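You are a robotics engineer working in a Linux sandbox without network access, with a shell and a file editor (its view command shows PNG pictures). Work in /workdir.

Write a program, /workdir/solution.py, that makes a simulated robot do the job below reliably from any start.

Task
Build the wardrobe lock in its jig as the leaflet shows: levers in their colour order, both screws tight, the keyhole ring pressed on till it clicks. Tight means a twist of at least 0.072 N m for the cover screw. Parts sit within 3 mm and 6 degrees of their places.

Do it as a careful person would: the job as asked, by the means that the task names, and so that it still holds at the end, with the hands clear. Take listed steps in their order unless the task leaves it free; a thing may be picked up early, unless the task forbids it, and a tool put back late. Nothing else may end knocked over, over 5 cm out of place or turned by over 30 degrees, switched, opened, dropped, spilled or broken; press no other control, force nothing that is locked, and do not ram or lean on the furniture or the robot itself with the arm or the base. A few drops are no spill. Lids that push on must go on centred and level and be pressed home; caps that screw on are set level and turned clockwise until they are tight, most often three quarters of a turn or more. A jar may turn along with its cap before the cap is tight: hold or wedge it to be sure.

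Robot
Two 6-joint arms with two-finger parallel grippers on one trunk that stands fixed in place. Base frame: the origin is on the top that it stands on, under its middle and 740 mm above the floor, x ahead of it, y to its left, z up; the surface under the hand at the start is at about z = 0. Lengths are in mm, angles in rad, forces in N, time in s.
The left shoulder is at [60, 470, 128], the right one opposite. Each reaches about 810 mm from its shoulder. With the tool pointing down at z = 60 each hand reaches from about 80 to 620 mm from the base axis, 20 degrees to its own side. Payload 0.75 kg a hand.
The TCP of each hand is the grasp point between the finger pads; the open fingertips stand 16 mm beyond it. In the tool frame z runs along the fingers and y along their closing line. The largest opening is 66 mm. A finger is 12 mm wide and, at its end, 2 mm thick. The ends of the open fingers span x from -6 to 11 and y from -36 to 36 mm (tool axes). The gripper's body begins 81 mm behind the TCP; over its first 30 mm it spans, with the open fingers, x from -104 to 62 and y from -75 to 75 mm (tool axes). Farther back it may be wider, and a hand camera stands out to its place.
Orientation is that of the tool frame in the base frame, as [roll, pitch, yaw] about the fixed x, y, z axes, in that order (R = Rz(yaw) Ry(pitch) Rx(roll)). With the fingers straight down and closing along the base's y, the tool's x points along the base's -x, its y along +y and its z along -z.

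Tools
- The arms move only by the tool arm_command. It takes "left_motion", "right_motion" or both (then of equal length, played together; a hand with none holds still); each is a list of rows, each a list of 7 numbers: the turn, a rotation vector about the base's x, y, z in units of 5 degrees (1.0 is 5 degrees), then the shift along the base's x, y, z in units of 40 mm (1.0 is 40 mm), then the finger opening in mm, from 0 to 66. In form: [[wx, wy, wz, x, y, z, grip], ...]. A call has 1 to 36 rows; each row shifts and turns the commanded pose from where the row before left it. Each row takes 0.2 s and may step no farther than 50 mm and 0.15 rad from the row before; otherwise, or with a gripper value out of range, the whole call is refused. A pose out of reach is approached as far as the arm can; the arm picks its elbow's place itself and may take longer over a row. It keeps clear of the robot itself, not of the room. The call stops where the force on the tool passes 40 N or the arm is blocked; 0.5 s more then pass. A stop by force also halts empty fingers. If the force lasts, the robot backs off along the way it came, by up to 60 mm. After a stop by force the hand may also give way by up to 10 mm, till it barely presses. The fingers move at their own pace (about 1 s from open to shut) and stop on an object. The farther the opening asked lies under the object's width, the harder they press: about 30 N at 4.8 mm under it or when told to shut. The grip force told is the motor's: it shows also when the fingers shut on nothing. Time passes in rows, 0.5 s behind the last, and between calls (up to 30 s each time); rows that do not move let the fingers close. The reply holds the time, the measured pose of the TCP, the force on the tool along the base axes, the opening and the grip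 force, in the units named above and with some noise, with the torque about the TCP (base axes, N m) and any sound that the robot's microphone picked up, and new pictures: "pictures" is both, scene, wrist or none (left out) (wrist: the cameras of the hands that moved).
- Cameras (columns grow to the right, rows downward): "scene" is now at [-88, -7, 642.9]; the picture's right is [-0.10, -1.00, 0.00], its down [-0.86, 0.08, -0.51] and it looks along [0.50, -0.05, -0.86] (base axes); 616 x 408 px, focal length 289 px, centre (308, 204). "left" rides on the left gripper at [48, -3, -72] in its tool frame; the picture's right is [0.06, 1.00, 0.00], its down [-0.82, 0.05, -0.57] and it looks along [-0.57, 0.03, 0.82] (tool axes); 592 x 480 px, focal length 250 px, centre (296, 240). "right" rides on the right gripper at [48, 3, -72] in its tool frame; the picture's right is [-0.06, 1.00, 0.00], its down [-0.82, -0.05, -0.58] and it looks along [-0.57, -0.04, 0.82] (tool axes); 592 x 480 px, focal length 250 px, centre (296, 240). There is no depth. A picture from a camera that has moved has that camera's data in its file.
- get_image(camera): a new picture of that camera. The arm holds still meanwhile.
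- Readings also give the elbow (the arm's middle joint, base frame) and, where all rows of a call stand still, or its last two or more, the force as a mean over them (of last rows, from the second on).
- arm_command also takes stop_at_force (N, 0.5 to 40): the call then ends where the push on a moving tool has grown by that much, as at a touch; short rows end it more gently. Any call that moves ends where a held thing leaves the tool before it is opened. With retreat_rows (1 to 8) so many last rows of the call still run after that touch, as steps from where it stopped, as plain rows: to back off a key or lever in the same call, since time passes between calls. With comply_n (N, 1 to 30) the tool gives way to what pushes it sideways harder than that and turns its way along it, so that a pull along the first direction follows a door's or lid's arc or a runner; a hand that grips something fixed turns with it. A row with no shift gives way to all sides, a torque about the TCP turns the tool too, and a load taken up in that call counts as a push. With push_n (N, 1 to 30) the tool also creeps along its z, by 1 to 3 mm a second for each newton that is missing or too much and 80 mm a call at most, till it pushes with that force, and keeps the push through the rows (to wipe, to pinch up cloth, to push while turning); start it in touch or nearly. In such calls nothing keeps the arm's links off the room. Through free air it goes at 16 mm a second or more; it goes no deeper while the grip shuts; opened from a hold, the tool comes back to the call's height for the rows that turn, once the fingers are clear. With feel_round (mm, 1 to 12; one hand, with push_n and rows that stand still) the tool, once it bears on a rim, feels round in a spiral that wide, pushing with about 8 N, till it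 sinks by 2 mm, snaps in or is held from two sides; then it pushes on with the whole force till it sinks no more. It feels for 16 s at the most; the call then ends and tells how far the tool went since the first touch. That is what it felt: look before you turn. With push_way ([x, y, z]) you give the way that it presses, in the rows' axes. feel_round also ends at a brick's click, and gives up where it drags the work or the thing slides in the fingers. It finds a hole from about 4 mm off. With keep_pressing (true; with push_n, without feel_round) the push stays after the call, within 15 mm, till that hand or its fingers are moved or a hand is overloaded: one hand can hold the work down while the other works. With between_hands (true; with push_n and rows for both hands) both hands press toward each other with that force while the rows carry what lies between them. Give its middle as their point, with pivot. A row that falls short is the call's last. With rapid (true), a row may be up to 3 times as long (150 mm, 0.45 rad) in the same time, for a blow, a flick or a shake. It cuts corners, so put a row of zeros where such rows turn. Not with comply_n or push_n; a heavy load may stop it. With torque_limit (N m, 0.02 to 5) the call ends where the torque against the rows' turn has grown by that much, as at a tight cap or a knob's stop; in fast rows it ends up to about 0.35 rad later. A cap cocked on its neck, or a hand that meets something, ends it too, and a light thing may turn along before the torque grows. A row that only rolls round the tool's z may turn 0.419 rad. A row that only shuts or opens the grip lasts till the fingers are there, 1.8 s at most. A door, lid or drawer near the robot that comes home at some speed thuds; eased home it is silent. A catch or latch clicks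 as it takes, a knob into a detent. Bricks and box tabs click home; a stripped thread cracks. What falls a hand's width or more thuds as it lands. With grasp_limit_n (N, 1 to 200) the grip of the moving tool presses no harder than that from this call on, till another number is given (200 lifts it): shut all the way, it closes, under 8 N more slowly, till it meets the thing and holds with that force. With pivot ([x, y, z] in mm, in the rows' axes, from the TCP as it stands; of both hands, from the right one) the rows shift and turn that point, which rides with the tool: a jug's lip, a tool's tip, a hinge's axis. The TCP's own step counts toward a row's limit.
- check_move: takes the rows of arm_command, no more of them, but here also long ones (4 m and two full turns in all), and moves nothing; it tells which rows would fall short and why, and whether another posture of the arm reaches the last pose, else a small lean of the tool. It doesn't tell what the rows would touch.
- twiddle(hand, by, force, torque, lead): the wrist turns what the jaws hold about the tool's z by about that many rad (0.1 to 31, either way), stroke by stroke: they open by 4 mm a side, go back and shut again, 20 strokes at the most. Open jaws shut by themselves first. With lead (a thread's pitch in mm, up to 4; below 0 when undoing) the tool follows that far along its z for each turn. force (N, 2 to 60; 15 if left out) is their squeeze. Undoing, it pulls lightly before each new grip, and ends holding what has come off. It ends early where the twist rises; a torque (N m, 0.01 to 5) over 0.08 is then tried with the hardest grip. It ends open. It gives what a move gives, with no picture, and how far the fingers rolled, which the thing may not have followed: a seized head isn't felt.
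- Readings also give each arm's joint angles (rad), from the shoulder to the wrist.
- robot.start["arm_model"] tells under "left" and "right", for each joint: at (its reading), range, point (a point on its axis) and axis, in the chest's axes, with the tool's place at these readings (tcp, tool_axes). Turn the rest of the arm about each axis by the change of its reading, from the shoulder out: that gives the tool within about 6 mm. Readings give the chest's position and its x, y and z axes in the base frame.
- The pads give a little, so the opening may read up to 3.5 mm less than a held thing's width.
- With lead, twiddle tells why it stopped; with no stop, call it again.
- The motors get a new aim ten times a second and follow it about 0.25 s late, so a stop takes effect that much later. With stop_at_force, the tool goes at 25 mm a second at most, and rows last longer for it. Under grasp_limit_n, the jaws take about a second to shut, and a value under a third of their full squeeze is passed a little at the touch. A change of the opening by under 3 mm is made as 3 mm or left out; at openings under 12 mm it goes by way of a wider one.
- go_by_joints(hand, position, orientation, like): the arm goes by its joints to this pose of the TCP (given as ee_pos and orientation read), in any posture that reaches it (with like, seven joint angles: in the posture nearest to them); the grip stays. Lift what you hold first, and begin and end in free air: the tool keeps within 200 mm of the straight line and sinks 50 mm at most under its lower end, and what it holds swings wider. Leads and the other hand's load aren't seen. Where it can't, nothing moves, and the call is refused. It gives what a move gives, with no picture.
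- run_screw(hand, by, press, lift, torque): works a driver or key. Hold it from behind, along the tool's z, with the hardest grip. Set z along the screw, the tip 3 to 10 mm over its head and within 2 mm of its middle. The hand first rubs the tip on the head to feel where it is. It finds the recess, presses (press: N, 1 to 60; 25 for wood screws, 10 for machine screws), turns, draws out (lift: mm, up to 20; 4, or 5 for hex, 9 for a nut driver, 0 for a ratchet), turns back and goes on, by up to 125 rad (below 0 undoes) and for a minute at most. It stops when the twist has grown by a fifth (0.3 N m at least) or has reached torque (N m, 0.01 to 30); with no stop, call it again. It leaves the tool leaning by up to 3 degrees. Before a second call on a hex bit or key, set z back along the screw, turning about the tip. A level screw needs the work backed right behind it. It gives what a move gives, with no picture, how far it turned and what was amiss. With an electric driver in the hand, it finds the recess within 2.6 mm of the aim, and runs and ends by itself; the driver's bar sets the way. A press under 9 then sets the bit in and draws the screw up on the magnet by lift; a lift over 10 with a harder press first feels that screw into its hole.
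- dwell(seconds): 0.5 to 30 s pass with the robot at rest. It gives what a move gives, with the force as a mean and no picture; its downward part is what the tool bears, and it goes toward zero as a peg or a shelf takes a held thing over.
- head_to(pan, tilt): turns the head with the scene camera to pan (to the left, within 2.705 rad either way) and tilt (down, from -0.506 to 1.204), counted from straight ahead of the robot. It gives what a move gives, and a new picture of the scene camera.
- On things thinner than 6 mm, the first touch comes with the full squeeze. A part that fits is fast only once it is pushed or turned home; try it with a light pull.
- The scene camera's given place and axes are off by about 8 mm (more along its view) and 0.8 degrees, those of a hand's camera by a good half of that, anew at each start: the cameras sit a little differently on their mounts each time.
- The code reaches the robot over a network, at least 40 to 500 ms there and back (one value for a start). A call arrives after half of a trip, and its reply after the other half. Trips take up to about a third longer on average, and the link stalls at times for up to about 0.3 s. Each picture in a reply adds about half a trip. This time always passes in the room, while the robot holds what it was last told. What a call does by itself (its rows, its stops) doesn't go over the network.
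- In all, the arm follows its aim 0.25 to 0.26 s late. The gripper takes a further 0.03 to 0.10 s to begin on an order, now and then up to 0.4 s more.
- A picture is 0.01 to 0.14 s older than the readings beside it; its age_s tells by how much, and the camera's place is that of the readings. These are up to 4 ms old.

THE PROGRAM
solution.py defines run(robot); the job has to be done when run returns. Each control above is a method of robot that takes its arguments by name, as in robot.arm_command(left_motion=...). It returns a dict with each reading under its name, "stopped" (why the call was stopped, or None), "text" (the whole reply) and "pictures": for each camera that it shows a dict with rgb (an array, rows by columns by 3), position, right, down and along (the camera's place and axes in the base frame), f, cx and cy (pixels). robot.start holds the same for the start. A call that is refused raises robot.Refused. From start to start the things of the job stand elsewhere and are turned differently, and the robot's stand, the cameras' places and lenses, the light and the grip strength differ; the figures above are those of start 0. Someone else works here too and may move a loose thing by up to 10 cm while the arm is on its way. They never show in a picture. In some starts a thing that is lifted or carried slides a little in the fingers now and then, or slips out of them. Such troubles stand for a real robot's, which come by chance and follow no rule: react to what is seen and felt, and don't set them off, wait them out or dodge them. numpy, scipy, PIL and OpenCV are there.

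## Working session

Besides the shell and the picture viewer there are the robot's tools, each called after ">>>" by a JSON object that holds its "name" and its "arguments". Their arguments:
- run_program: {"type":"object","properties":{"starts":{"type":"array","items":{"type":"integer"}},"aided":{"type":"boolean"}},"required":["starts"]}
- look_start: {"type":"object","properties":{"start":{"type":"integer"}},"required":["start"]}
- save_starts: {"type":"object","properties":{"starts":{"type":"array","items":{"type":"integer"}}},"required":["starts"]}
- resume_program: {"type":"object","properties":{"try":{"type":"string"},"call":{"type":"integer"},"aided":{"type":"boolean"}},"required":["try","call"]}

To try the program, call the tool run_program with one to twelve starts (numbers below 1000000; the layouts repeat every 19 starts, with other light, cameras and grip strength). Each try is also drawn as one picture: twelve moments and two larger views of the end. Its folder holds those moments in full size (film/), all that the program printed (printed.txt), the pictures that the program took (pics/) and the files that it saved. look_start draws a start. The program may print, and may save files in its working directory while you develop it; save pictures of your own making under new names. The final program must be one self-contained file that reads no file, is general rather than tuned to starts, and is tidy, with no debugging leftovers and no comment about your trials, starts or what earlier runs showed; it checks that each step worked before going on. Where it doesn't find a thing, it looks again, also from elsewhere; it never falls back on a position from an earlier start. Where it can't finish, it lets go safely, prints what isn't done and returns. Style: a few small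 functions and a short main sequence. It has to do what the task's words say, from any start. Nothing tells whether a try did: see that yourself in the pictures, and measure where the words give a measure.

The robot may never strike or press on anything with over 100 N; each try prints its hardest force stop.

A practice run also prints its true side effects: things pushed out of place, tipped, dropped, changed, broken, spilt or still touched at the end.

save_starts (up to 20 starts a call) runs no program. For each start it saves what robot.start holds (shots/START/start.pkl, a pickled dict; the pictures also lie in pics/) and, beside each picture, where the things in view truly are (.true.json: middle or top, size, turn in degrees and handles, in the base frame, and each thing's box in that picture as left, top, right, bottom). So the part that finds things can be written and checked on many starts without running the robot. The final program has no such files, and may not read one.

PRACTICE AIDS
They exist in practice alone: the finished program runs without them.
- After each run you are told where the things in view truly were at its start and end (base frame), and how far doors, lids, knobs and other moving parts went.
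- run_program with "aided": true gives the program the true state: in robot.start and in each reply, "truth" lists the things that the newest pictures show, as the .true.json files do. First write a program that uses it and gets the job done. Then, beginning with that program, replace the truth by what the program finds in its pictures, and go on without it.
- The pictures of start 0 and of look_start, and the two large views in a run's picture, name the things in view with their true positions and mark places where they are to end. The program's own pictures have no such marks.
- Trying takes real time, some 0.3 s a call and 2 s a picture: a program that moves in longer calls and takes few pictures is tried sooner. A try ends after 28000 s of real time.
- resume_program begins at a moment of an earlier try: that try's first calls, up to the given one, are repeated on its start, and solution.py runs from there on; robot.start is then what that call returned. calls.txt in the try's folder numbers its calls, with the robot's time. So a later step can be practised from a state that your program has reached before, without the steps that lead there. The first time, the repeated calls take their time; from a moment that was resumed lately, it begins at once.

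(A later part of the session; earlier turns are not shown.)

```bash
cd /workdir && cat src/50_bench.py src/55_calibrate.py src/60_find.py
```

```text
# ---------------------------------------------------------------- the bench and the ways over it

TRAVEL_HEIGHT = 105
JIG_TOP = 12
APPROACH, RELEASE = 9, 4  # how much wider than a part the fingers open to take it and to let it go
RELAY = 8  # the cost of setting a part down on its way
# Balls round the hand in the tool's frame: x, y, z, radius.
BODY = np.array([(-86, 0, -99, 24), (-86, 0, -125, 24), (-50, 0, -110, 28), (46, 0, -80, 20), (0, 0, -112, 32),
                 (0, 58, -99, 22), (0, -58, -99, 22), (0, 0, -150, 40), (0, 0, -200, 45),
                 (0, 35, -50, 26), (0, -35, -50, 26), (3, 30, 5, 10), (3, -30, 5, 10)])


class Bench:
    """What is known of the workplace."""

    def __init__(self, robot):
        self.robot, self.arms = robot, [Arm(robot, hand) for hand in ("right", "left")]
        self.jig, self.views, self.dice = None, [], np.random.default_rng(0)
        self.built = {}  # the parts in the lock, with their poses in the jig's frame
        self.leaflets = np.array([(1e4, 0.0)])  # points along the feet of the leaflets, which lean back

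    def solids(self, jig=None):
        """The shapes and poses of the jig and of the parts in it."""
        jig = self.jig if jig is None else jig
        return [(JIG, jig)] + [(part.shape, jig @ T) for part, T in self.built.items()]

    def before_leaflets(self, spots):
        nearest = np.abs(self.leaflets[:, 1] - spots[..., 1:2].astype("f4")).argmin(-1)
        return spots[..., 0] < self.leaflets[nearest, 0] + 5

    def room(self, arm, q):
        """How far the arm stays from the leaflets, the mast, its own stand and the things on the table."""
        places, _, tool = arm.chain.frames(q + arm.offsets)
        x, y, z = np.vstack([apply(tool, BODY[:, :3]), np.linspace(places[3], places[2], 4)]).T
        radius = np.r_[BODY[:, 3], [40] * 4]
        ahead = (self.leaflets[:, :1] + 0.35 * z - x).clip(0) * 0.94
        leaflet = np.sqrt(ahead ** 2 + (self.leaflets[:, 1:] - y) ** 2 + (z - 270).clip(0) ** 2).min(0)
        mast = np.hypot(x, y) - np.where(z < 75, 45, 25)
        stand = np.maximum(np.hypot(x - places[0, 0], y - places[0, 1]) - 100, z - 170)
        table = np.where(np.r_[BODY[:, 2] < -60, [True] * 4], z - 22, 1e3)
        return (np.min([leaflet, mast, stand, table], 0) - radius).min()

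    def aloft(self, arm, q):
        """Joint angles over q with the fingertips at the height of travel."""
        tool = arm.tool_at(q)
        tool = raised(tool, max(0, TRAVEL_HEIGHT - apply(tool, TIP)[2]))
        inward = unit((arm.chain.shoulder - tool[:3, 3]) * (1, 1, 0))
        for step in (0, 10, -10, 20, -20, 35, -35, 50, -50):
            if within_reach(above := arm.joints(pose(step * inward) @ tool)):
                return above
        return np.clip(arm.joints(tool), LOW, HIGH)

    def way(self, arm, q):
        """Joint waypoints to q at the height of travel, round the leaflets and the mast."""
        start, end = self.aloft(arm, arm.aim), self.aloft(arm, q)
        inner = arm.joints(shift(270, -200 * arm.chain.sense, 170) @ DOWN)
        middle = self.aloft(arm, (start + end) / 2)
        corners = [np.r_[inner[:5], roll] for roll in (start[5], end[5])]
        enough = min(25, self.room(arm, start) - 3, self.room(arm, end) - 3)
        for via in ([middle], corners[:1], corners[1:], corners):
            way = [start, *via, end]
            if all(self.room(arm, between) > enough for a, b in zip(way, way[1:]) for between in np.linspace(a, b, 9)):
                break
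        return way

    def clear(self, but=None):
        """Send the arms home, all but one."""
        for arm in self.arms:
            if arm is not but and np.abs(arm.aim - arm.home).max() > 0.15:
                arm.send(sum((arm.rows(q) for q in self.way(arm, arm.home)), []))

    def go(self, arm, T):
        """Travel to T and come down on it. False if the move was cut short."""
        self.clear(but=arm)
        top = arm.joints(raised(T, 32))
        near = norm(arm.tool[:2, 3] - T[:2, 3]) < 12 and np.abs(top - arm.aim)[3:].max() < 0.25
        rows = sum((arm.rows(q) for q in ([] if near else self.way(arm, top))), [])
        if not arm.send(rows + arm.descent(T, 32) + arm.rest()):
            return False
        arm.aim = arm.read
        return True

    def strain(self, arm, T, rise=32):
        """A cost for working at T: infinite if the arm cannot, high if it is cramped there."""
        low, high = arm.joints(T), arm.joints(raised(T, rise))
        if not (within_reach(low) and within_reach(high)):
            return np.inf
        room = self.room(arm, low)
        stretch = max(0, 0.95 - high[2]) ** 2 * 8 + max(0, -0.1 - high[1]) * 6 + 0.03 * low[5] ** 2
        return np.inf if room < 0 else stretch + 6 * np.exp(-room / 10)

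    def viewpoints(self, arm, target, distance):
        """Tool poses that show the target clear of the fingers, each with a cost."""
        ray = arm.mount[:3, :3] @ unit(np.array([0, -0.42, 1]))
        for yaw in range(-180, 180, 15):
            for pitch in (-25, -11, 5, 20, 35):
                T = turn("z", yaw) @ turn("y", -pitch) @ DOWN
                T[:3, 3] = target - T[:3, :3] @ (arm.mount[:3, 3] + ray * distance)
                if apply(T, TIP)[2] > 54 and np.isfinite(cost := self.strain(arm, T)):
                    yield cost + 4 * (1 + T[2, :3] @ ray), T


# ---------------------------------------------------------------- getting to know the bench

class Unfinished(Exception):
    """The job cannot be taken further."""


def read_scene(bench):
    """Find the jig's middle and the leaflets' feet in a picture from the head."""
    for pan, tilt in ((0, 1.0), (0.3, 0.9), (-0.3, 1.1)):
        view = View(bench.robot.head_to(pan=pan, tilt=tilt)["pictures"]["scene"])
        grid = np.stack(np.meshgrid(np.arange(0, 720, 3), np.arange(-480, 480, 3), [0], indexing="ij"), -1)[:, :, 0]
        warmth = view.sample(view.tint, view.project(grid))[..., 0]
        near = (grid[..., 0] < 450) & (np.abs(grid[..., 1]) < 300)
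        warmth -= np.percentile(warmth[near], 60)
        blue = cv2.blur(-warmth.clip(-1, 0), (53, 31)) * near
        if blue.max() > 0.4:
            middle = grid[blue > 0.95 * blue.max()].mean(0)
            pale = (warmth < -0.22) & (grid[..., 0] > middle[0] + 110)
            pale = cv2.morphologyEx(pale.astype("u1"), cv2.MORPH_CLOSE, np.ones((3, 3)))
            pale = cv2.morphologyEx(pale, cv2.MORPH_OPEN, np.ones((9, 51)))
            feet = grid[pale.argmax(0), np.arange(grid.shape[1]), :2][pale.any(0)]
            bench.leaflets = np.vstack([bench.leaflets, feet[::4]])
            return shift(*middle[:2], JIG_TOP)
    raise Unfinished("the jig was not found")


def adjust(bench, sightings, guess):
    """Fit the jig's pose and each arm's joint offsets and camera mount to the sightings of the jig."""
    about = pose(TIP)
    sigma = np.r_[spread(30, 0.3, 0.05, 8), np.tile(np.r_[0.015, 0.012, 0.012, [0.04] * 3, spread(0.3, 0.3, 0.2, 0.2)], 2)]

    def assume(x):
        x = x * sigma
        bench.jig = guess @ from_twist(x[:6])
        for arm, own in zip(bench.arms, x[6:].reshape(2, 12)):
            arm.offsets, arm.mount = own[:6], about @ from_twist(own[6:]) @ inv(about) @ arm.mount_by_fingers

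    def misfit(x):
        assume(x)
        return np.concatenate([weight @ to_twist(inv(bench.jig) @ arm.tool_at(q) @ arm.mount @ seen)
                               for arm, q, seen, weight in sightings] + [x])

    assume(least_squares(misfit, np.zeros(len(sigma)), loss="soft_l1", f_scale=2, ftol=1e-3).x)


def sight_jig(bench, view, first):
    """The jig's fit in the view. An arm's first sighting is sought widely."""
    fit = locate([view], JIG, [bench.jig @ turn("z", a) for a in (-2, 0, 2)], 16, spread(8, 8, 3, 3), heights=(-6, 0, 6))
    if first:
        turned = [bench.jig @ turn("z", a) for a in range(0, 360, 5)]
        fit = locate([view], JIG, turned, 60, spread(12, 12, 5, 5), keep=6)
    for _ in range(3 if first else int(fit.score < 0.7)):
        leaning = [fit.T @ turn("x", a) @ turn("y", b) for a in (-4, 0, 4) for b in (-4, 0, 4)]
        fit = max(fit, locate([view], JIG, leaning, 16, spread(8, 8, 3, 3), heights=(-8, 0, 8)), key=lambda f: f.score)
    return fit


def calibrate(bench):
    """Look at the jig from several sides with each hand. This places the jig and corrects the arms."""
    rough = bench.jig = read_scene(bench)
    sightings, guess = [], None
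    for arm in bench.arms:
        arm.mount_by_fingers = arm.mount
    for arm in bench.arms:
        nominal, mounts, taken, good = arm.mount, [], [], 0
        choices = [c for d in (185, 230) for c in bench.viewpoints(arm, bench.jig[:3, 3], d) if c[0] < 2.5]
        while good < 6:
            if len(taken) == 12 or not choices:
                raise Unfinished(f"the {arm.hand} hand's camera could not make out the jig")
            def novelty(choice):
                q = arm.joints(choice[1])
                return min([norm((q - other) * (3, 2, 2, 2.5, 2.5, 1)) for other in taken], default=0) - 0.4 * choice[0]
            bench.go(arm, max(choices, key=novelty)[1])
            taken.append(arm.read)
            arm.look()
            mounts.append(find_mount(arm.picture, nominal, arm.width))
            arm.mount = arm.mount_by_fingers = max(mounts, key=lambda mount: mount[1])[0]
            view = arm.view()
            fit = sight_jig(bench, view, first=good == 0)
            if fit.score > 0.58 and fit.count > 100:
                covariance = inv(fit.information + 1e-3 * np.eye(6)) + np.diag(spread(0.15, 0.15, 0.05, 0.05) ** 2)
                sightings.append((arm, arm.read, inv(view.camera) @ fit.T, np.linalg.cholesky(inv(covariance)).T))
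                guess = shift(*fit.T[:2, 3], JIG_TOP) @ turn("z", yaw_of(fit.T)) if guess is None else guess
                adjust(bench, sightings, guess)
                good += 1
    bench.leaflets += (bench.jig - rough)[:2, 3].clip(-20, 20)


def survey(bench, distance=300):
    """Take pictures until the whole table in front of the robot has been seen."""
    spots = np.stack(np.meshgrid(np.arange(-40, 560, 20), np.arange(-340, 370, 20), [0]), -1).reshape(-1, 3)
    spots = spots[bench.before_leaflets(spots) & (norm(spots, axis=1) > 70)]
    bench.views = []
    for arm in bench.arms:
        bench.clear(but=arm)
        arm.grip(OPEN)
        own = spots[spots[:, 1] * arm.chain.sense < 15]
        probe, choices = arm.view(), []
        for target in own[bench.dice.choice(len(own), 14)]:
            for cost, T in sorted(bench.viewpoints(arm, target, distance), key=lambda choice: choice[0])[:12]:
                probe.camera = T @ arm.mount
                seen = probe.sees(own) & (norm(own - probe.eye, axis=1) < 1.3 * min(distance, probe.eye[2]))
                choices.append((seen, T))
        unseen = np.ones(len(own), bool)
        for _ in range(8):
            seen, T = max(choices, key=lambda choice: (choice[0] & unseen).sum())
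            if (seen & unseen).sum() < 3:
                break
            bench.go(arm, T)
            bench.views.append(arm.look())
            unseen &= ~seen


# ---------------------------------------------------------------- finding the parts

TABLE = np.stack(np.meshgrid(np.arange(-100, 620, 2), np.arange(-420, 420, 2), [0]), -1)[:, :, 0]


def painted_spots(view, part, allowed):
    """Allowed places that show a patch of the part's paint and size amid bare wood: score, place and yaw."""
    spots = TABLE + (0, 0, np.mean(part.levels) + apply(part.rests[0], part.middle)[2])
    pixels = view.project(spots)
    like = view.likeness(part.paint, spots).astype("f4")
    known = view.sample(view.free, pixels, cv2.INTER_NEAREST) * allowed
    other = np.where(known, (norm(view.sample(view.contrast, pixels)[..., :2], axis=2) / 0.25).clip(0, 1), 0.3)
    line = np.arange(-(part.size[0] // 4) - 7, part.size[0] // 4 + 8) * 2
    cells, scores = np.stack(np.meshgrid(line, line, [0]), -1)[:, :, 0], []
    for yaw in range(0, 180, 10 if part.size[0] > 50 else 30):
        outside = norm((np.abs(apply(turn("z", -yaw), cells))[..., :2] + 3 - np.array(part.size) / 2).clip(0), axis=2) - 3
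        patch, band = outside < 0, (outside > 4) & (outside < 10)
        scores.append(cv2.filter2D(like, -1, patch / patch.sum()) * (1 - cv2.filter2D(other.astype("f4"), -1, band / band.sum())) ** 2)
    score = np.max(scores, 0)
    if part.shape is SCREW:
        score = 0.4 * score + view.sample(view.specks, pixels)
    score = score * allowed * np.minimum(1, 330 / norm(spots - view.eye, axis=2)) ** 2
    peaks = (score > 0.02) & (score == cv2.dilate(score, np.ones((9, 9))))
    return list(zip(score[peaks], spots[peaks], np.argmax(scores, 0)[peaks] * 180 / len(scores)))


def judge(views, part, fit):
    """Add to a fit how sure it is to be the part, from its edges and its paint."""
    patch, fit.belief = apply(fit.T, part.patch), 0.0
    for view in views:
        if (shown := view.sees(patch)).sum() > 2:
            paint = view.likeness(part.paint, patch[None])[0, shown].mean()
            fit.belief = max(fit.belief, fit.score * min(1, paint / 0.35) ** 0.5 * np.mean(shown) ** 0.2)
    return fit


def recognise(views, part, spot, yaw):
    """The part's best fit with its paint about the spot and its length about the yaw, either way round."""
    sigma = spread(3, 2, 1, 8) if part.round else spread(4, 4, 3, 3)
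    fits = []
    for rest in part.rests:
        middle = apply(rest, part.middle)
        yaws = [0] if part.round and tilt_of(rest) < 1 else np.arange(0, 360, 15 if part.round else 5)
        yaws = [a for a in yaws if part.size[0] < 50 or abs((a - yaw + 90) % 180 - 90) < 23]
        for level in part.levels:
            place = pose(views[0].on_plane(views[0].project(spot), level + middle[2]))
            guesses = [place @ turn("z", a) @ pose(-middle) @ rest for a in yaws]
            fits.append(locate(views, part.shape, guesses, 4 + 0.2 * part.size[0], sigma))
    fit, about = max(fits, key=lambda fit: fit.merit), pose(part.middle)
    for _ in range(2 if part.leans else 0):
        leaning = [fit.T @ about @ lean @ inv(about) for lean in part.leans]
        other = locate(views, part.shape, leaning, 5, sigma, heights=(-4, 0, 4), keep=4)
        if other.merit < fit.merit + 0.01:
            break
        fit = other
    return judge(views, part, fit)


def candidates(part, views, allowed):
    """Fits of the part at the likeliest places in the views, the most convincing first."""
    spots = sorted(((*spot, view) for view in views for spot in painted_spots(view, part, allowed)), key=lambda s: -s[0])
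    doubtful = []
    for score, spot, yaw, view in spots[:30]:
        fit = recognise([view], part, spot, yaw)
        if fit.belief > part.plain + 0.18:
            yield fit
        else:
            doubtful.append((fit.belief ** 3 * score, fit))
    yield from (fit for _, fit in sorted(doubtful, key=lambda pair: -pair[0]))


def inspect(bench, arm, part, spot, allowed=True):
    """Look at the spot from above and from one side. Returns the part's best fit about there."""
    choices, views = list(bench.viewpoints(arm, spot, 150)), []
    arm.opening = OPEN

    def cost(choice):
        ray = unit(apply(choice[1], arm.mount[:3, 3]) - spot)
        apart = min([norm(ray - unit(view.eye - spot)) for view in views] + [0.55])
        return choice[0] - 4 * apart + 0.1 * norm(arm.joints(choice[1]) - arm.aim)
    while choices and len(views) < 2:
        bench.go(arm, min(choices, key=cost)[1])
        views.append(arm.look())
    near = allowed & (norm((TABLE - spot)[..., :2], axis=2) < 45)
    spots = sorted(painted_spots(views[0], part, near), key=lambda s: -s[0])[:3] if views else []
    fits = [recognise(views, part, place, yaw) for score, place, yaw in spots if score > 0.5 * spots[0][0]]
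    return max(fits, key=lambda fit: fit.belief, default=judge([], part, Fit(pose(spot))))


def find(bench, part):
    """The pose of a loose part. The table is surveyed anew if the part is not where it was seen."""
    on_jig = (np.abs(apply(inv(bench.jig), TABLE))[..., :2] < (91, 53)).all(2)
    allowed = bench.before_leaflets(TABLE) & (norm(TABLE, axis=2) > 55) & ~on_jig
    for attempt in range(4):
        if attempt:
            survey(bench, 330 - 30 * attempt)
        tried = []
        for guess in candidates(part, bench.views, allowed):
            spot = apply(guess.T, part.middle)
            if all(norm(spot - other) > 25 for other in tried):
                tried.append(spot)
                fit = inspect(bench, handiest(bench, part, guess.T), part, spot, allowed)
                note('inspect', part.name, guess.belief, fit.belief, err(part, fit.T))  #D
                if fit.belief > part.plain:
                    return fit.T
            if len(tried) > attempt + 1:
                break
    raise Unfinished(f"the {part.name} was not found")
```

```bash
cd /workdir && cat src/65_plan.py src/70_handle.py hooks.py last.sh
```

```text
# ---------------------------------------------------------------- choosing a grasp

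def grasp_pose(part, yaw, pitch):
    """The tool's pose in the part's frame, turned about the part's axis and pitched about the closing line."""
    return pose(part.grip) @ turn("z", yaw) @ turn("y", pitch) @ DOWN @ pose((0, 0, part.depth) - TIP)


def grasps(part, T):
    """The ways to grip the part as it lies, each with a cost."""
    if not part.round:
        return [(grasp_pose(part, yaw, pitch), (pitch / 25) ** 2 + 1.5 * (yaw > 0) * (part.width == 19))
                for yaw in (0, 180) for pitch in (0, -8, 8, -16, 16, -24, 24, -32, 32)]
    if tilt_of(T) < 30:
        return [(grasp_pose(part, yaw, pitch), (pitch / 25) ** 2)
                for yaw in range(0, 360, 15) for pitch in (0, -10, 10, -20, 20, -30, 30)]
    up = np.degrees(np.arctan2(T[2, 1], T[2, 0]))
    return [(grasp_pose(part, up + roll + 180 * (side < 0), side * pitch), (roll / 20) ** 2 + ((pitch - 42) / 15) ** 2 + 0.8 * (side < 0))
            for roll in (0, -12, 12, -24, 24) for side in (1, -1) for pitch in range(30, 76, 5)]


def clash(tool, part, solids, play):
    """How much higher the tool has to stay for the fingers, opened by play, to clear the solids."""
    points = apply(tool, np.vstack([finger_points(part.width + more) for more in (1.5, play)]))
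    return max(0, *(shape.depth(apply(inv(T), points)) for shape, T in solids))


def seats(bench, part):
    return [bench.jig @ part.seat @ turn("z", yaw) for yaw in (range(0, 360, 15) if part.round else [0])]


def placing(bench, arm, part, grasp):
    """The cheapest way to seat the part that is held so: cost and the tool's pose."""
    best = np.inf, None
    for seat in seats(bench, part):
        tool = seat @ grasp
        cost = bench.strain(arm, tool, 32 + part.entry)
        if cost < best[0]:
            cost += 0.3 * clash(tool, part, bench.solids(), RELEASE)
            best = min(best, (cost, tool), key=lambda pair: pair[0])
    return best


def plans(bench, part, T, failed=()):
    """The ways to take the part from T to its seat, cheapest first: cost, arm and grasp."""
    found, known = [], {}
    for arm in bench.arms:
        for grasp, cost in grasps(part, T):
            tool = T @ grasp
            cost += bench.strain(arm, tool, 55)
            if np.isfinite(cost):
                cost += 0.5 * clash(tool, part, bench.solids(), APPROACH)
                cost += sum(2 * np.exp(-(norm(np.cross(tool[:3, 1], other[:3, 1])) / 0.25) ** 2) for other in failed)
                key = arm, round(grasp[2, 0], 2) if part.round else grasp.tobytes()
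                if key not in known:
                    known[key] = placing(bench, arm, part, grasp)[0]
                found.append((cost + min(known[key], RELAY), arm, grasp))
    return sorted(found, key=lambda plan: plan[0])


def handiest(bench, part, T):
    """The arm that is best placed to take the part."""
    ways = plans(bench, part, T)
    return ways[0][1] if ways else min(bench.arms, key=lambda arm: norm(arm.chain.shoulder - T[:3, 3]))


# ---------------------------------------------------------------- taking and seating a part

def holding(arm, part):
    return -4.5 < arm.width - part.width < 3.5


def take(bench, arm, part, T, grasp):
    """Pick the part up. Returns its pose in the tool's frame, or None with the hand empty and clear."""
    arm.opening = min(OPEN, part.width + APPROACH)
    bench.go(arm, raised(T @ grasp, 26))
    view = arm.look()
    fit = locate([view], part.shape, [T], 12, spread(4, 1, 1, 3))
    note(' hover', fit.score, fit.count, (fit.T - T)[:3, 3])  #D
    if fit.score < part.plain - 0.08:
        return None
    tool = fit.T @ grasp
    if arm.settle(raised(tool, 15), tolerance=0.9) and (left := arm.lower(tool)) < part.depth + 0.5:
        arm.rest_on_friction()
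        arm.grip(0)
        held = inv(arm.tool) @ fit.T
        note(' grip', left, arm.width, (inv(tool) @ arm.tool)[:3, 3])  #D
        if holding(arm, part):
            if arm.lift(40) and holding(arm, part):
                return shift(y=-apply(held, part.grip)[1]) @ held
            arm.grip(OPEN)
            return None
        arm.grip(part.width + APPROACH)
    arm.lift(40)
    return None


def sight_lock(bench, view, hand=()):
    """The pose of the lock's frame in the view: by the jig, then the case, then the cover, as far as they are there."""
    fit = locate([view], JIG, [bench.jig], 5, spread(2, 1, 0.5, 1), bench.solids()[1:] + list(hand), keep=2)
    jig = lock = fit.T
    for part, T in bench.built.items():
        if part.shape in (CASE, COVER):
            others = [solid for solid in bench.solids(jig) if solid[0] is not part.shape] + list(hand)
            T = fit_edges([view], part.shape, jig @ T, spread(0.4, 0.2, 0.15, 0.3), others, (2, 1.5, 1, 1, 0.7, 0.7)).T
            lock = T @ inv(part.seat)
    return jig, lock


def sight_held(arm, view, part, held):
    """The fit of the part in the fingers, where it may have slid."""
    T, about = arm.tool @ held, arm.tool @ pose(apply(held, part.grip))
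    fit = fit_edges([view], part.shape, T, [1.5, 0.7, 0.8, rad(1.5), rad(1.5), rad(3)], about=about)
    if fit.score < part.plain + 0.1:
        slid = [about @ shift(x, 0, z) @ turn("y", a) @ inv(about) @ T
                for x in (-3, 0, 3) for z in (-3, 0, 3) for a in range(-24, 25, 6)]
        other = locate([view], part.shape, slid, 1.5, spread(1.5, 1.5, 4, 4), keep=5)
        fit = other if other.merit > fit.merit + 0.05 else fit
    return fit


def line_up(bench, arm, part, held, seat):
    """Bring the held part just over its seat. Returns its pose in hand and the tool's pose at the seat."""
    for attempt in range(4):
        view = arm.look()
        fit = sight_held(arm, view, part, held)
        note(' held', fit.score, fit.count, to_twist(inv(arm.tool @ held) @ fit.T) * [1, 1, 1, 57, 57, 57])  #D
        if not holding(arm, part):
            break
        held = inv(arm.tool) @ fit.T
        goal = sight_lock(bench, view, [(part.shape, fit.T)])[1] @ seat @ inv(held)
        keys = apply(held, part.keys)
        miss = apply(arm.tool, keys) - apply(goal, keys)
        note(' miss', miss.ravel())  #D
        if attempt and norm(miss[:, :2], axis=1).max() < part.play * (1 + 0.3 * attempt) or attempt == 3:
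            return held, goal
        arm.settle(raised(goal, part.entry + 5), keys, tolerance=0.9 * part.play)
    return held, None


def put(bench, arm, part, held):
    """Seat the held part and let go of it. False if it was lost on the way."""
    tool = placing(bench, arm, part, inv(held))[1]
    seat = inv(bench.jig) @ tool @ held
    seat = part.seat @ turn("z", yaw_of(seat) * part.round)
    bench.go(arm, raised(tool, part.entry + 12))
    for attempt in range(6):
        held, goal = line_up(bench, arm, part, held, seat)
        if goal is None:
            return False
        short = clash(goal, part, bench.solids(), RELEASE)
        left = arm.lower(raised(goal, short))
        note(' lower', short, left, (apply(arm.tool, apply(held, part.keys)) - apply(goal, apply(held, part.keys)))[:, :2].ravel(), arm.reply[arm.hand + '_contact_force'])  #D
        if left < 3:
            break
        arm.lift(20)
    arm.rest_on_friction()
    arm.grip(part.width + RELEASE)
    arm.lift(45)
    return True


def in_lock(bench, arm, part):
    """Look at the part's seat. Returns the part's pose in the jig's frame if it is about there."""
    arm.opening = OPEN
    choices = bench.viewpoints(arm, apply(bench.jig @ part.seat, part.middle), 150)
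    bench.go(arm, min(choices, key=lambda choice: choice[0] + 0.2 * norm(arm.joints(choice[1]) - arm.aim))[1])
    view = arm.look()
    jig, lock = sight_lock(bench, view)
    fit = judge([view], part, locate([view], part.shape, [lock @ part.seat], 3, spread(1.5, 2, 2, 3), bench.solids(jig)))
    note('seated', fit.score, fit.belief, to_twist(inv(lock @ part.seat) @ fit.T) * [1, 1, 1, 57, 57, 57], true(part))  #D
    return inv(jig) @ fit.T if fit.belief > part.plain - 0.1 else None


def install(bench, part):
    failed = []
    for attempt in range(6):
        T = find(bench, part)
        cost, arm, grasp = plans(bench, part, T, failed)[0]
        note(' plan', arm.hand, cost, np.degrees(np.arcsin(grasp[2, 0])))  #D
        held = take(bench, arm, part, T, grasp)
        if held is None:
            failed.append(T @ grasp)
        elif put(bench, arm, part, held) and (T := in_lock(bench, arm, part)) is not None:
            bench.built[part] = T
            return
        else:
            raise Unfinished('debug')
    raise Unfinished(f"the {part.name} could not be seated")


# ---- development hooks
import pickle, time, traceback, os
np.set_printoptions(precision=1, suppress=True, linewidth=170)
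LOG = dict(looks=[], truth={}, notes=[], marks={})
CALLS = [0]
def note(*a):
    line = '%d/%d ' % (CALLS[0], len(LOG['looks']) - 1) + ' '.join('%.2f' % x if isinstance(x, float) else str(np.array(x) if isinstance(x, list) else x) for x in a)
    LOG['notes'].append(line)
def _truths(part):
    key = {'case': 'lock case', 'bolt': 'lock bolt', 'cover': 'lock cover'}.get(part.name, 'cover screw' if 'screw' in part.name else part.name.replace(' lever', ' lock lever'))
    return [t for t in LOG.get('now') or [] if t['name'] == key]
def true(part): return [(t['centre'], t['yaw'], t['tilt']) for t in _truths(part)].__repr__().replace('.0', '')
def err(part, T):
    p = part.shape.points; c = apply(T, (p.min(0) + p.max(0)) / 2 + [0, 0, -1 if part.shape is COVER or 'lever' in part.name else 0])
    return min([c - t['centre'] for t in _truths(part)], key=norm, default=c)
def state(bench):
    return dict(jig=bench.jig, leaflets=bench.leaflets, built={p.name: T for p, T in bench.built.items()},
                arms=[(a.offsets, a.mount, a.aim, a.opening) for a in bench.arms], views=[v.index for v in bench.views], call=CALLS[0])
def checkpoint(bench, name):
    LOG['marks'][name] = state(bench); note('==== done', name)
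class Spy:
    def __init__(s, robot): s._r = robot; s.start = robot.start; s.Refused = robot.Refused; s.note(robot.start)
    def note(s, r):
        if r.get('truth'): LOG['now'] = r['truth']
    def __getattr__(s, name):
        def call(**k):
            r = getattr(s._r, name)(**k); CALLS[0] += 1; s.note(r)
            if r['stopped'] or 'out of reach' in r['text']: note('   !!', name, r['stopped'], [l for l in r['text'].split('\n') if 'out of reach' in l].__repr__())
            for l in r['text'].split('\n'):
                if l.startswith(('sound', 'heard')) or 'microphone' in l: note('   ))', l)
            return r
        return call
def restore(robot, run, mark, parts):
    L = pickle.load(open('/workdir/runs/%s/log.pkl' % run, 'rb')); S = L['marks'][mark]
    b = Bench(SimpleNamespace(start=L['start'])); b.robot = robot; b.jig, b.leaflets = S['jig'], S['leaflets']
    LOG['start'] = L['start']; CALLS[0] = S['call']
    for a, (a.offsets, a.mount, a.aim, a.opening) in [(a, x) for a, x in zip(b.arms, S['arms'])]: a.robot, a.reply = robot, robot.start
    b.built = {p: S['built'][p.name] for p in parts if p.name in S['built']}
    for i in S['views']:
        l = L['looks'][i]; LOG['looks'].append(l)
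        v = View(dict(rgb=cv2.imdecode(l['jpg'], 1), f=l['f'], cx=296, cy=240, right=[1, 0, 0], down=[0, 1, 0], along=[0, 0, 1], position=[0, 0, 0]), l['camera'])
        mask_fingers(v, l['tool'], l['width']); v.index = len(LOG['looks']) - 1; b.views.append(v)
    return b
_look = Arm.look
def look(self):
    v = _look(self)
    LOG['looks'].append(dict(h=self.hand, call=CALLS[0], jpg=cv2.imencode('.png', self.picture['rgb'], [cv2.IMWRITE_PNG_COMPRESSION, 1])[1], f=self.picture['f'], camera=v.camera, tool=self.tool, width=self.width, truth=LOG.get('now')))
    v.index = len(LOG['looks']) - 1
    return v
Arm.look = look
_run = run
def run(robot):
    t = time.process_time(); LOG['start'] = robot.start
    try: _run(Spy(robot))
    except Exception: print(traceback.format_exc()[-400:])
    print('cpu %.0f' % (time.process_time() - t), 'looks', len(LOG['looks']), 'calls', CALLS[0])
    if 'bench' in LOG: LOG['end'] = state(LOG.pop('bench'))
    pickle.dump(LOG, open('log.pkl', 'wb')); open('notes.txt', 'w').write('\n'.join(LOG['notes']) + '\n')
def screws(): return str([(t['centre'], t['yaw'], t['tilt']) for t in LOG.get('now') or [] if 'screw' in t['name'] and 'cross' not in t['name'] and t['centre'][2] > 20]).replace('.0', '')
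def extra(r): return ' | '.join(l for l in r['text'].split('\n') if not l.startswith(('time_s', 'left_', 'right_', 'chest', 'head')))
def tw(T): return to_twist(T) * [1, 1, 1, 57.3, 57.3, 57.3]
#!/bin/bash
# last.sh first_look [scale] : notes + crops of the newest run
cd /workdir; R=$(ls runs | tail -1); cut -c1-${W:-400} runs/$R/notes.txt; python - <<PY
from dev import *
L=LD('runs/$R'); n=len(L['looks'])
grid(show('$R',range(max(${1:-0},n-12),n),s=${2:-2},box=(196,90,396,290)),4)
PY
```

```bash
cd /workdir && cat exp.py; echo ------; cat exp0.py; echo -----; cat dev.py; cat ds.py; ls runs; df -h . | tail -1; nproc; free -g
```

```text
def run(robot):
    bench = Bench(robot); arm = bench.arms[0]
    bench.clear()
    arm.send(arm.rows(arm.joints(shift(280, -360, 150) @ DOWN))); arm.aim = arm.read
    out = []
    rng = np.random.default_rng(1)
    for i in range(330):
        r, b = rng.uniform(125, 215), rng.uniform(-25, 90)
        x, y, yaw, pitch, flip = 60 + r * np.cos(rad(b)), -470 + r * np.sin(rad(b)), rng.uniform(-25, 35), rng.choice([-24, -16, -8, 0, 8]), rng.choice([0, 0, 180])
        T = shift(x, y, 15.5) @ turn('z', yaw) @ turn('y', -pitch) @ turn('z', flip) @ DOWN @ shift(z=-6)
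        aim = arm.aim.copy(); q = arm.joints(T); arm.opening = 42
        if abs(q[5]) > 2.9: continue
        rows = arm.rows(arm.joints(raised(T, 80))) + arm.rows(q); arm.aim = aim
        r = robot._r.check_move(right_motion=rows[:36])
        out.append((x, y, yaw, pitch, flip, q, r['text']))
    LOG['out'] = out
------


DRIVER = Shape(lathes=[(0, 0, 0, [(0.8, 0), (3, 5), (3, 97), (11, 97), (13.3, 103), (12.5, 122), (15.5, 142), (16.7, 186), (13, 198), (5, 204)])],
               lines=[loop(arc(0, 0, r), z) for r, z in ((3, 13), (12.5, 122), (16.5, 188))], step=2)
def driver(): return str([(t['centre'], t['yaw'], t['tilt'], t['foot_top_z']) for t in LOG.get('now') or [] if 'driver' in t['name']]).replace('.0', '')
def yaw():
    y = {t['name']: t['yaw'] for t in LOG['now'] if t['centre'][2] > 20}
    return '%d' % (y.get('cover screw', 0) - y.get('lock case', -90) - 90)
-----
import glob,pickle,sys,json,time
for _f in sorted(glob.glob('/workdir/src/*.py')):
    exec(compile(open(_f).read(),_f,'exec'))
from ds import *
np.set_printoptions(precision=2,suppress=True,linewidth=160)
def overlay(view,items,s=3,box=None,others=(),label=None,margin=15):
    im=view.rgb; allp=[]
    for shape,T in items:
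        P,t=visible_edges(view,shape,T,others)
        if len(P): allp.append(view.project(apply(T,P)))
    allp=np.vstack(allp) if allp else np.array([[0,0],[591,479.]])
    if box is None:
        x0,y0=np.maximum(allp.min(0)-margin,0).astype(int); x1,y1=np.minimum(allp.max(0)+margin,im.shape[1::-1]).astype(int)
    else: x0,y0,x1,y1=box
    if s>20: s=s/max(x1-x0,y1-y0)
    c=crop(im,x0,y0,x1,y1,s,label,0,0.7)
    for u,v in allp:
        cv2.circle(c,(int((u-x0+.5)*s*16-8),int((v-y0+.5)*s*16-8)),12,(255,0,0),-1,cv2.LINE_AA,4)
    return c
def bundle(make,params,free,obs,iters=8,reaches=(3,2,1.5,1,1,.8,.7,.7),psig=1.0):
    """obs: list of [view,T]; refines params and poses"""
    p0=dict(params)
    for it in range(iters):
        reach=reaches[min(it,len(reaches)-1)]
        sh=make(params); eps=1e-4
        shs=[make({**params,k:params[k]+eps}) for k in free]
        n=len(free); H=np.eye(n)/psig**2; g=np.array([p0[k]-params[k] for k in free])/psig**2
        back=[];sc=[]
        for o in obs:
            view,T=o[:2]
            f=fit_edges([view],sh,T,spread(10,10,5,5),reaches=(reach,reach)); T=o[1]=f.T; sc.append(f.score)
            eye=apply(inv(T),view.eye); P,t=sh.edges(eye)
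            keep=view.sees(apply(T,P))&(norm(np.cross(t,unit(P-eye)),axis=1)>.25)&~sh.hides(P,eye)
            off,st,J=edge_terms(view,P[keep],t[keep],T,reach)
            K=[]
            for s2 in shs:
                P2,_=s2.edges(eye)
                K.append(((P2-P)[keep]/eps*J[:,:3]).sum(1) if len(P2)==len(P) else np.zeros(keep.sum()))
            K=np.array(K).T; w=st/(1+(off/(.6*reach))**2)**2
            A=J.T*w@J+np.diag(1/spread(10,10,5,5)**2); B=J.T*w@K
            H+=K.T*w@K-B.T@np.linalg.solve(A,B); g+=K.T@(w*off)-B.T@np.linalg.solve(A,J.T@(w*off))
            back.append((A,B,J.T@(w*off)))
        d=np.linalg.solve(H,g)
        for k,x in zip(free,d): params[k]+=x
        for o,(A,B,b) in zip(obs,back): o[1]=o[1]@from_twist(np.linalg.solve(A,b-B@d))
    print('scores',np.array(sc)); sd=np.sqrt(np.diag(inv(H)))
    print(', '.join(f'{k}={params[k]:.2f}({s:.2f})' for k,s in zip(free,sd)))
    return params
def rough_mask(view):
    g=cv2.GaussianBlur(view.rgb.astype('f4').max(2),(0,0),1)
    m=np.zeros(g.shape,'u1')
    cv2.fillPoly(m,[np.array([[0,215],[215,175],[222,215],[140,480],[0,480]]),np.array([[592,225],[365,180],[358,220],[440,480],[592,480]])],1)
    view.free=1-m
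    return view
def multi(v,sh,T,r=8,n=1,sig=spread(8,6,3,4),reaches=(10,7,5,4,3,2,1.5,1.5),yaws=(0,)):
    best=None
    for dx in np.linspace(-r,r,2*n+1):
      for dy in np.linspace(-r,r,2*n+1):
       for a in yaws:
        f=fit_edges([v],sh,shift(dx,dy,0)@T@turn('z',a),sig,reaches=reaches)
        if best is None or f.score>best.score: best=f
    return best
def V(r): return rough_mask(View(r['pictures'][r['h']]))
def toolT(r,h): return pose(r[h+'_ee_pos'],Rotation.from_euler('xyz',r[h+'_orientation']).as_matrix())
def nominal(r,h): return inv(toolT(r,h))@View(r['pictures'][h]).camera
def HV(r,mount,h=None,tool=None):
    h=h or r['h']; tool=toolT(r,h) if tool is None else tool
    v=View(r['pictures'][h],tool@mount); mask_fingers(v,tool,r[h+'_width']); return v
JIGS={0:(300,-80),1:(200,20),2:(250,-80),3:(250,-30),4:(200,20),5:(250,-30),6:(250,-30),7:(250,-30),8:(250,-130),9:(250,-30),10:(300,20),11:(300,20),12:(300,-80),13:(200,20),14:(200,20),15:(250,20),16:(300,-80),17:(250,-130),18:(250,20)}
RUNS=sorted(glob.glob('/workdir/runs/01[23]_start*'))
def look_view(l):
    rgb=cv2.imdecode(l['jpg'],1)
    v=View(dict(rgb=rgb,f=l['f'],cx=296,cy=240,right=[1,0,0],down=[0,1,0],along=[0,0,1],position=[0,0,0]),l['camera'])
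    mask_fingers(v,l['tool'],l['width']); v.tool=l['tool']; v.h=l['h']; return v
def LD(run): return pickle.load(open(run+'/log.pkl','rb'))
def note(*a): pass
def err(*a): pass
def true(*a): pass
def bench_of(run,mark='end'):
    L=LD('/workdir/runs/'+run); S=L['end'] if mark=='end' else L['marks'][mark]; P={p.name:p for p in list_parts()}
    b=Bench(SimpleNamespace(start=L['start'])); b.jig,b.leaflets=S['jig'],S['leaflets']
    for a,x in zip(b.arms,S['arms']): a.offsets,a.mount,a.aim,a.opening=x
    b.built={P[n]:T for n,T in S['built'].items()}
    return b,L,P
def show(run,idx,cols=4,s=.8,box=None):
    L=LD('/workdir/runs/'+run); ims=[]
    for i in idx:
        im=cv2.imdecode(L['looks'][i]['jpg'],1); x0,y0,x1,y1=box or (0,0,592,480)
        ims.append(crop(im,x0,y0,x1,y1,s,i,0))
    return ims
import pickle,numpy as np,cv2
def load(run):
    return pickle.load(open(f'runs/{run}/log.pkl','rb'))
def img(r): return r['pictures'][r['h']]['rgb']
def grid(ims,cols,out='v/a.png'):
    H=max(i.shape[0] for i in ims); W=max(i.shape[1] for i in ims)
    rows=(len(ims)+cols-1)//cols
    M=np.zeros((rows*H,cols*W,3),np.uint8)
    for k,i in enumerate(ims): M[k//cols*H:k//cols*H+i.shape[0],k%cols*W:k%cols*W+i.shape[1]]=i
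    cv2.imwrite(out,M[:,:,::-1])
def crop(im,x0,y0,x1,y1,s,label=None,ticks=20,gamma=0.75):
    c=cv2.resize(im[y0:y1,x0:x1],None,fx=s,fy=s,interpolation=cv2.INTER_CUBIC)
    c=(255*(c/255.)**gamma).astype(np.uint8)
    if ticks:
        for x in range(-(-x0//ticks)*ticks,x1,ticks):
            X=int((x-x0+.5)*s); cv2.line(c,(X,0),(X,6),(0,255,255),1); cv2.putText(c,str(x),(X-10,16),0,0.33,(0,255,255),1)
        for y in range(-(-y0//ticks)*ticks,y1,ticks):
            Y=int((y-y0+.5)*s); cv2.line(c,(0,Y),(6,Y),(0,255,255),1); cv2.putText(c,str(y),(8,Y+3),0,0.33,(0,255,255),1)
    if label is not None: cv2.putText(c,str(label),(35,35),0,0.6,(255,255,0),2)
    return c
def camT(p):
    T=np.eye(4); T[:3,:3]=np.array([p['right'],p['down'],p['along']]).T; T[:3,3]=p['position']; return T
def rect(im,Tco,f,z,x0,x1,y0,y1,s,step=10,label=None):
    # Tco: object->camera ; output x right, y up
    xs=x0+(np.arange(int((x1-x0)*s))+.5)/s; ys=y1-(np.arange(int((y1-y0)*s))+.5)/s
    X,Y=np.meshgrid(xs,ys); P=np.stack([X,Y,X*0+z],-1)@Tco[:3,:3].T+Tco[:3,3]
    u=P[...,0]/P[...,2]*f+im.shape[1]/2-.5; v=P[...,1]/P[...,2]*f+im.shape[0]/2-.5
    c=cv2.remap(im,u.astype('f4'),v.astype('f4'),cv2.INTER_CUBIC)
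    c=(255*(c/255.)**0.75).astype(np.uint8)
    if step:
      for x in range(-(-x0//step)*step,x1,step):
        cv2.putText(c,str(x),(int((x-x0)*s)-8,12),0,0.35,(0,255,255),1)
        for y in range(-(-y0//step)*step,y1,step):
            cv2.circle(c,(int((x-x0)*s),int((y1-y)*s)),1,(255,0,255),-1)
      for y in range(-(-y0//step)*step,y1,step): cv2.putText(c,str(y),(0,int((y1-y)*s)+4),0,0.35,(0,255,255),1)
    if label is not None: cv2.putText(c,str(label),(35,35),0,0.6,(255,255,0),2)
    return c
def T4(p,yaw=0):
    a=np.radians(yaw); T=np.eye(4); T[:2,:2]=[[np.cos(a),-np.sin(a)],[np.sin(a),np.cos(a)]]; T[:3,3]=p; return T
002_start1
003_start0
004_start0
005_start0
006_start10
007_start11
007_start3
007_start9
008_start11
008_start3
009_start3
010_start11
010_start3
010_start9
011_start11
011_start17
012_start11
012_start17
013_start0
013_start1
013_start10
013_start12
013_start13
013_start14
013_start15
013_start2
013_start3
013_start4
013_start6
013_start8
014_start3
014_start4
015_start3
015_start4
016_start4
017_start4
018_start4
019_start4
020_start4
021_start4
022_start4
023_start4
024_start4
025_start4
026_start4
027_start4
028_start4
029_start4
030_start4
031_start4
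032_start4
033_start4
034_start4
035_start4
036_start4
037_start4
038_start4
039_start4
/dev/vda        252G  2.2G   79G   3% /
2
               total        used        free      shared  buff/cache   available
Mem:               3           0           3           0           0           3
Swap:              0           0           0
```

View /workdir/start0/pics/000_scene.png

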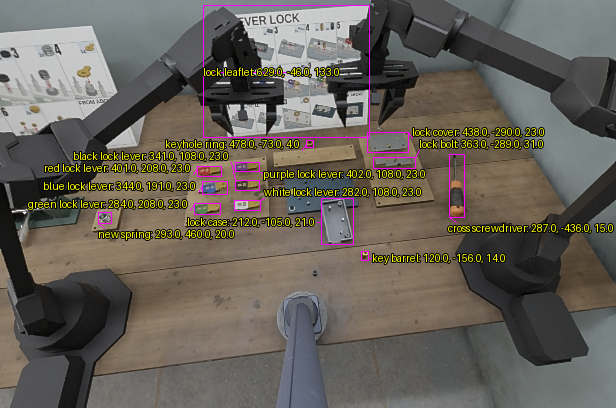

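```bash
cd /workdir && ls runs/035_start4 runs/023_start4 runs/039_start4; for r in 023 027 033 035 036; do echo == $r; cut -c1-220 runs/${r}_start4/notes.txt | tail -32; done
```

```text
runs/023_start4:
calls.txt
film.png
log.pkl
notes.txt
printed.txt
solution.py

runs/035_start4:
calls.txt
film.png
log.pkl
notes.txt
printed.txt
solution.py

runs/039_start4:
calls.txt
film
film.png
log.pkl
notes.txt
pics
printed.txt
solution.py
== 023
455/9 q [ 79.7  48.2  57.5 -14.7 112.2 -30.7] [  0.   32.8  40.9   9.1 -70.4  23.6] 165.00
457/10  held 0.63 26 [-0.2 -0.  -0.   0.  -0.1 -0. ]
457/10  miss [ 1.5  1.6 14.3]
460/10   settle 3 [ 0.4  0.  -0.1]
461/11  held 0.70 26 [-0.  -0.   0.1  0.   0.  -0. ]
461/11  miss [0.5 0.2 8.6]
467/11   settle 6 [-0.4 -0.2 -0.2]
468/12  held 0.58 27 [-0.6  0.  -0.4  0.1 -0.  -0. ]
468/12  miss [-0.7 -0.7  8.6]
474/12   settle 6 [ 0.3 -0.4  0.3]
475/13  held 0.55 27 [ 0.1  0.1  0.   0.   0.1 -0.1]
475/13  miss [ 0.2 -0.3  9.3]
475/13 lined [-0.2 -0.2  9.3 -0.2 -0.  -0.1] [ 1.4 -8.4  2.1] [-0.9 -1.9  3.9  3.5 -2.4  1.2] left joints allow a turn about the tool's z of: [2.443, -3.491]
475/13 ==== done lined
476/13 down2 [-0.5  0.2  4.9 -0.1  0.4 -0.1] [-2.   8.5  2. ] [-0.9  8.9 -3.6 -0.3  2.1 -0.1] left joints allow a turn about the tool's z of: [2.443, -3.491]
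477/13 down0 [ 0.4 -0.   3.6 -0.   0.3  0. ] [-1.   7.5  3.5] [ 0.9  9.8 -3.9 -0.8 -1.2  1.2] left joints allow a turn about the tool's z of: [2.443, -3.491]
478/14 [([184, 61, 41], -120, 2)]
479/14 felt [-0.4 -1.8 -0.9 -0.5  0.2 -0.3] [  0.8 -15.4  12.5] [0. 0. 0. 0. 0. 0.] left joints allow a turn about the tool's z of: [2.443, -3.491] | the left tool went since the first touch: [0.6, 0.0, -0.2]
480/15 [([185, 61, 37], -120, 0)]
481/15 turned [  0.4  -1.4  -0.6  -0.1  -0.9 -19.6] [ -0.7 -18.1   9.7] [ -74.9   86.3 -172.1  145.3  149.2  217.9] left joints allow a turn about the tool's z of: [2.269, -3.665]
482/16 [([185, 61, 37], -139, 0)]
483/16 turned [  0.5  -1.   -0.5   0.4  -1.4 -39.6] [ -3.1 -13.8   8.9] [-139.9  202.2 -390.1  274.2  354.5  405.9] left joints allow a turn about the tool's z of: [0.0, -3.84]
484/17 [([185, 61, 37], -159, 0)]
485/17    !! arm_command None ["left hand out of reach, approached as far as the arm can: row 1 (row 1: the arm would meet the robot's body; short by 0.0 mm and 0.035 rad)"]
485/17 turned [  0.5  -0.7  -0.8   0.6  -1.6 -42.7] [ -3.3 -12.9   8.6] [0. 0. 0. 0. 0. 0.] left hand out of reach, approached as far as the arm can: row 1 (row 1: the arm would meet the robot's body; short by 0.0 mm and
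486/18 [([185, 61, 37], -162, 0)]
488/19 [([185, 61, 37], -162, 0)]
491/20 [([185, 61, 37], -162, 0)]
== 027
581/10   settle 2 [ 0.   0.2 -0.4]
583/10 shut [-0.7  0.7 23.9] 7.80 roll 155 lag -2 -0.04 [([185, 61, 33], 149, 0)] [-90.0, -90.0]
585/10 slow [ 0.9  1.8 23.9] 7.90 roll -154 lag 17 0.03 [([185, 61, 32], -126, 0)] [-90.0, -90.0]
594/10   settle 5 [-0.   0.2  0.3]
596/10 shut [-0.1  0.7 23.7] 7.70 roll 155 lag -2 -0.01 [([185, 61, 32], -126, 0)] [-90.0, -90.0]
597/10 step 0.14 limit 0.30 True [-0.5  3.2 23.9] 7.70 roll 85 lag 9 0.16 [([185, 61, 32], -128, 0)] [-90.0, -90.0]
598/10 step 0.14 limit 0.20 True [-0.2  0.5 23.8] 7.90 roll 14 lag 12 0.11 [([185, 62, 32], -128, 0)] [-90.0, -90.0]
599/10 step 0.14 limit 0.14 True [-0.9  0.8 23.9] 7.90 roll -55 lag 26 0.11 [([185, 61, 32], -129, 0)] [-90.0, -90.0]
600/10 step 0.14 limit 0.10 True [ 0.8  4.3 23.8] 7.30 roll -126 lag 15 -0.07 [([185, 61, 32], -129, 0)] [-90.0, -90.0]
610/10   settle 6 [-0.3 -0.  -0.3]
612/10 shut [ 0.8  0.9 23.8] 7.80 roll 155 lag -0 -0.07 [([185, 61, 32], -129, 0)] [-90.0, -90.0]
613/10 step 0.27 limit 0.30 True [ 0.   2.5 23.9] 7.80 roll 85 lag 14 0.12 [([185, 61, 32], -130, 0)] [-90.0, -90.0]
614/10 step 0.27 limit 0.20 True [-0.8 -0.2 23.8] 7.90 roll 15 lag 17 0.14 [([185, 62, 32], -130, 0)] [-90.0, -90.0]
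615/10 step 0.27 limit 0.14 True [-1.8  1.3 24. ] 7.80 roll -55 lag 31 0.11 [([185, 61, 32], -131, 0)] [-90.0, -90.0]
616/10    !! arm_command stopped in row 5 (left hand): the held thing left the tool; the commanded pose is now the measured one []
616/10 step 0.27 limit 0.10 False [ 0.   7.4 23.7] 0.00 roll -125 lag 0 -0.02 [] [-89.0, -89.0]
627/10   settle 7 [-0.3 -0.4 -0.5]
630/10 shut [-0.5 -0.1 23.8] 7.70 roll 155 lag 3 -0.07 [] [-89.0, -89.0]
631/10 step 0.41 limit 0.30 True [-0.3  1.6 23.8] 7.80 roll 85 lag 18 0.07 [([184, 61, 32], -131, 0)] [-89.0, -89.0]
632/10 step 0.41 limit 0.20 True [-1.1 -0.8 23.8] 7.80 roll 15 lag 15 0.10 [([184, 61, 32], -132, 0)] [-90.0, -90.0]
633/10 step 0.41 limit 0.14 True [-1.6  0.6 23.7] 7.90 roll -55 lag 22 0.16 [([184, 61, 32], -132, 0)] [-90.0, -90.0]
634/10    !! arm_command stopped in row 3 (left hand): the held thing left the tool; the commanded pose is now the measured one []
634/10 step 0.41 limit 0.10 False [-0.   7.7 23.8] 0.00 roll -126 lag 0 0.00 [] [-89.0, -89.0]
639/10   settle 1 [ 0.1 -0.2  0.7]
642/10 shut [ 0.3  0.9 23.7] 7.90 roll 155 lag -3 -0.05 [] [-90.0, -90.0]
642/10 row 1 steps farther than a row can; nothing moved
642/10 row 1 steps farther than a row can; nothing moved
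645/11 end [-0.6 -0.5 40. ] 17.90 roll 158 lag 4797 0.01 [([185, 61, 32], -132, 0)] [-90.0, -90.0]
== 033
648/10 fit 0.44 347 [ 0.1  0.2  1.5 -0.  -0.1  0. ]
650/10   settle 2 [-0.2  0.1  0.3]
651/10 left -0.59
653/10 31.40 7.20 [-0.7 -1.1  0.6 -0.  -0.3 -0.1]
656/12 15 31.30 [ 256.6 -302.5   55. ] [([334, -296, 38], 5, 9, [7, 69])]
658/13 30 31.30 [ 268.8 -301.3   86.4] [([346, -294, 69], 5, 9, [38, 101])]
660/14 45 31.30 [ 290.1 -300.7  123.8] [([367, -294, 106], 5, 10, [73, 138])]
662/15 60 31.30 [ 315.2 -296.7  158.9] [([393, -289, 143], 5, 8, [112, 173])]
664/16 75 31.30 [ 346.9 -294.9  175.5] [([425, -288, 159], 5, 9, [128, 190])]
666/17 90 31.30 [ 377.9 -291.3  182.3] [([456, -284, 165], 5, 9, [134, 196])]
668/18 31.30 [ 377.9 -292.5  217.1] [([455, -286, 199], 5, 10, [167, 232])]
670/19 31.30 [ 377.8 -292.6  217.6] [([455, -285, 199], 5, 10, [166, 232])]
670/19 ==== done hang
== 035
671/10 held 0.64 254 [-175.6    4.4   41.7] [-2.9  0.4  3.1] [([455, -285, 199], 5, 10, [166, 232])]
671/10 [ 0.7  0.   1.8 -0.6  1.8 -0.9] [ 325.6 -288.2   47.8]
673/11 [ 331.5 -382.8  196.2] [([326, -338, 128], 94, 53, [36, 220])]
674/11   settle 1 [ 0.1  0.5 -0.1]
675/12 [ 330.1 -382.3  153.4] [([325, -336, 86], 93, 51, [-4, 176])]
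677/13 54 45 31.20 [-0.9 -3.8 -2.5] [([324, -325, 84], 93, 49, [-4, 172])]
679/14 62 40 31.20 [ 1.8 -8.8 -5.5] [([326, -316, 90], 95, 55, [-4, 184])]
681/15 70 30 31.30 [ 1.7 -8.1 -3.3] [([326, -303, 96], 96, 64, [-3, 196])]
683/16 78 20 31.40 [ 2.6 -6.6 -2. ] [([326, -287, 101], 100, 73, [-2, 204])]
685/17 86 10 31.30 [ 0.4 -2.7 -3.4] [([324, -271, 102], 109, 83, [-1, 206])]
687/18 90 4 31.20 [ 2.1 -0.  -4.5] [([325, -262, 102], 149, 88, [-1, 205])]
689/19 91.50 0 31.10 [ 0.9  0.5 -5.1] [([325, -259, 102], -176, 90, [-1, 205])]
691/20 held 0.46 97 [-24.    3.1 184.7] [-3.7  0.2  8.9] [([324, -261, 140], -173, 90, [37, 243])]
691/20 ==== done hang
== 036
693/10 30.80 32.40 [([323, -260, 141], -179, 90, [39, 244])]
693/10 tip [ -0.3   4.9 183. ]
693/10 [1.3 0.6 0.7 0.  1.8 0.6] [1.3 0.7 0.5 0.  1.9 0.6] 0.20 [ 0.   0.1 -1. ]
705/10   settle 10 [-0.2 -0.4 -2.9]
706/11 head [186.7  60.9  37. ] [187.3  61.2  43.1] [([191, 55, 146], 87, 86, [42, 250])] [([185, 61, 32], -133, 0)]
710/11   settle 4 [ 0.6  0.2 -1.9]
711/12 head [186.7  60.9  36.9] [187.3  61.1  41. ] [([191, 55, 144], 85, 86, [40, 248])] [([185, 61, 32], -133, 0)]
717/12   settle 6 [-0.3 -0.5 -1.3]
718/13 [-0.3 -0.5  4.7] [([190, 55, 145], 85, 86, [41, 249])]
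718/13 ==== done over
```

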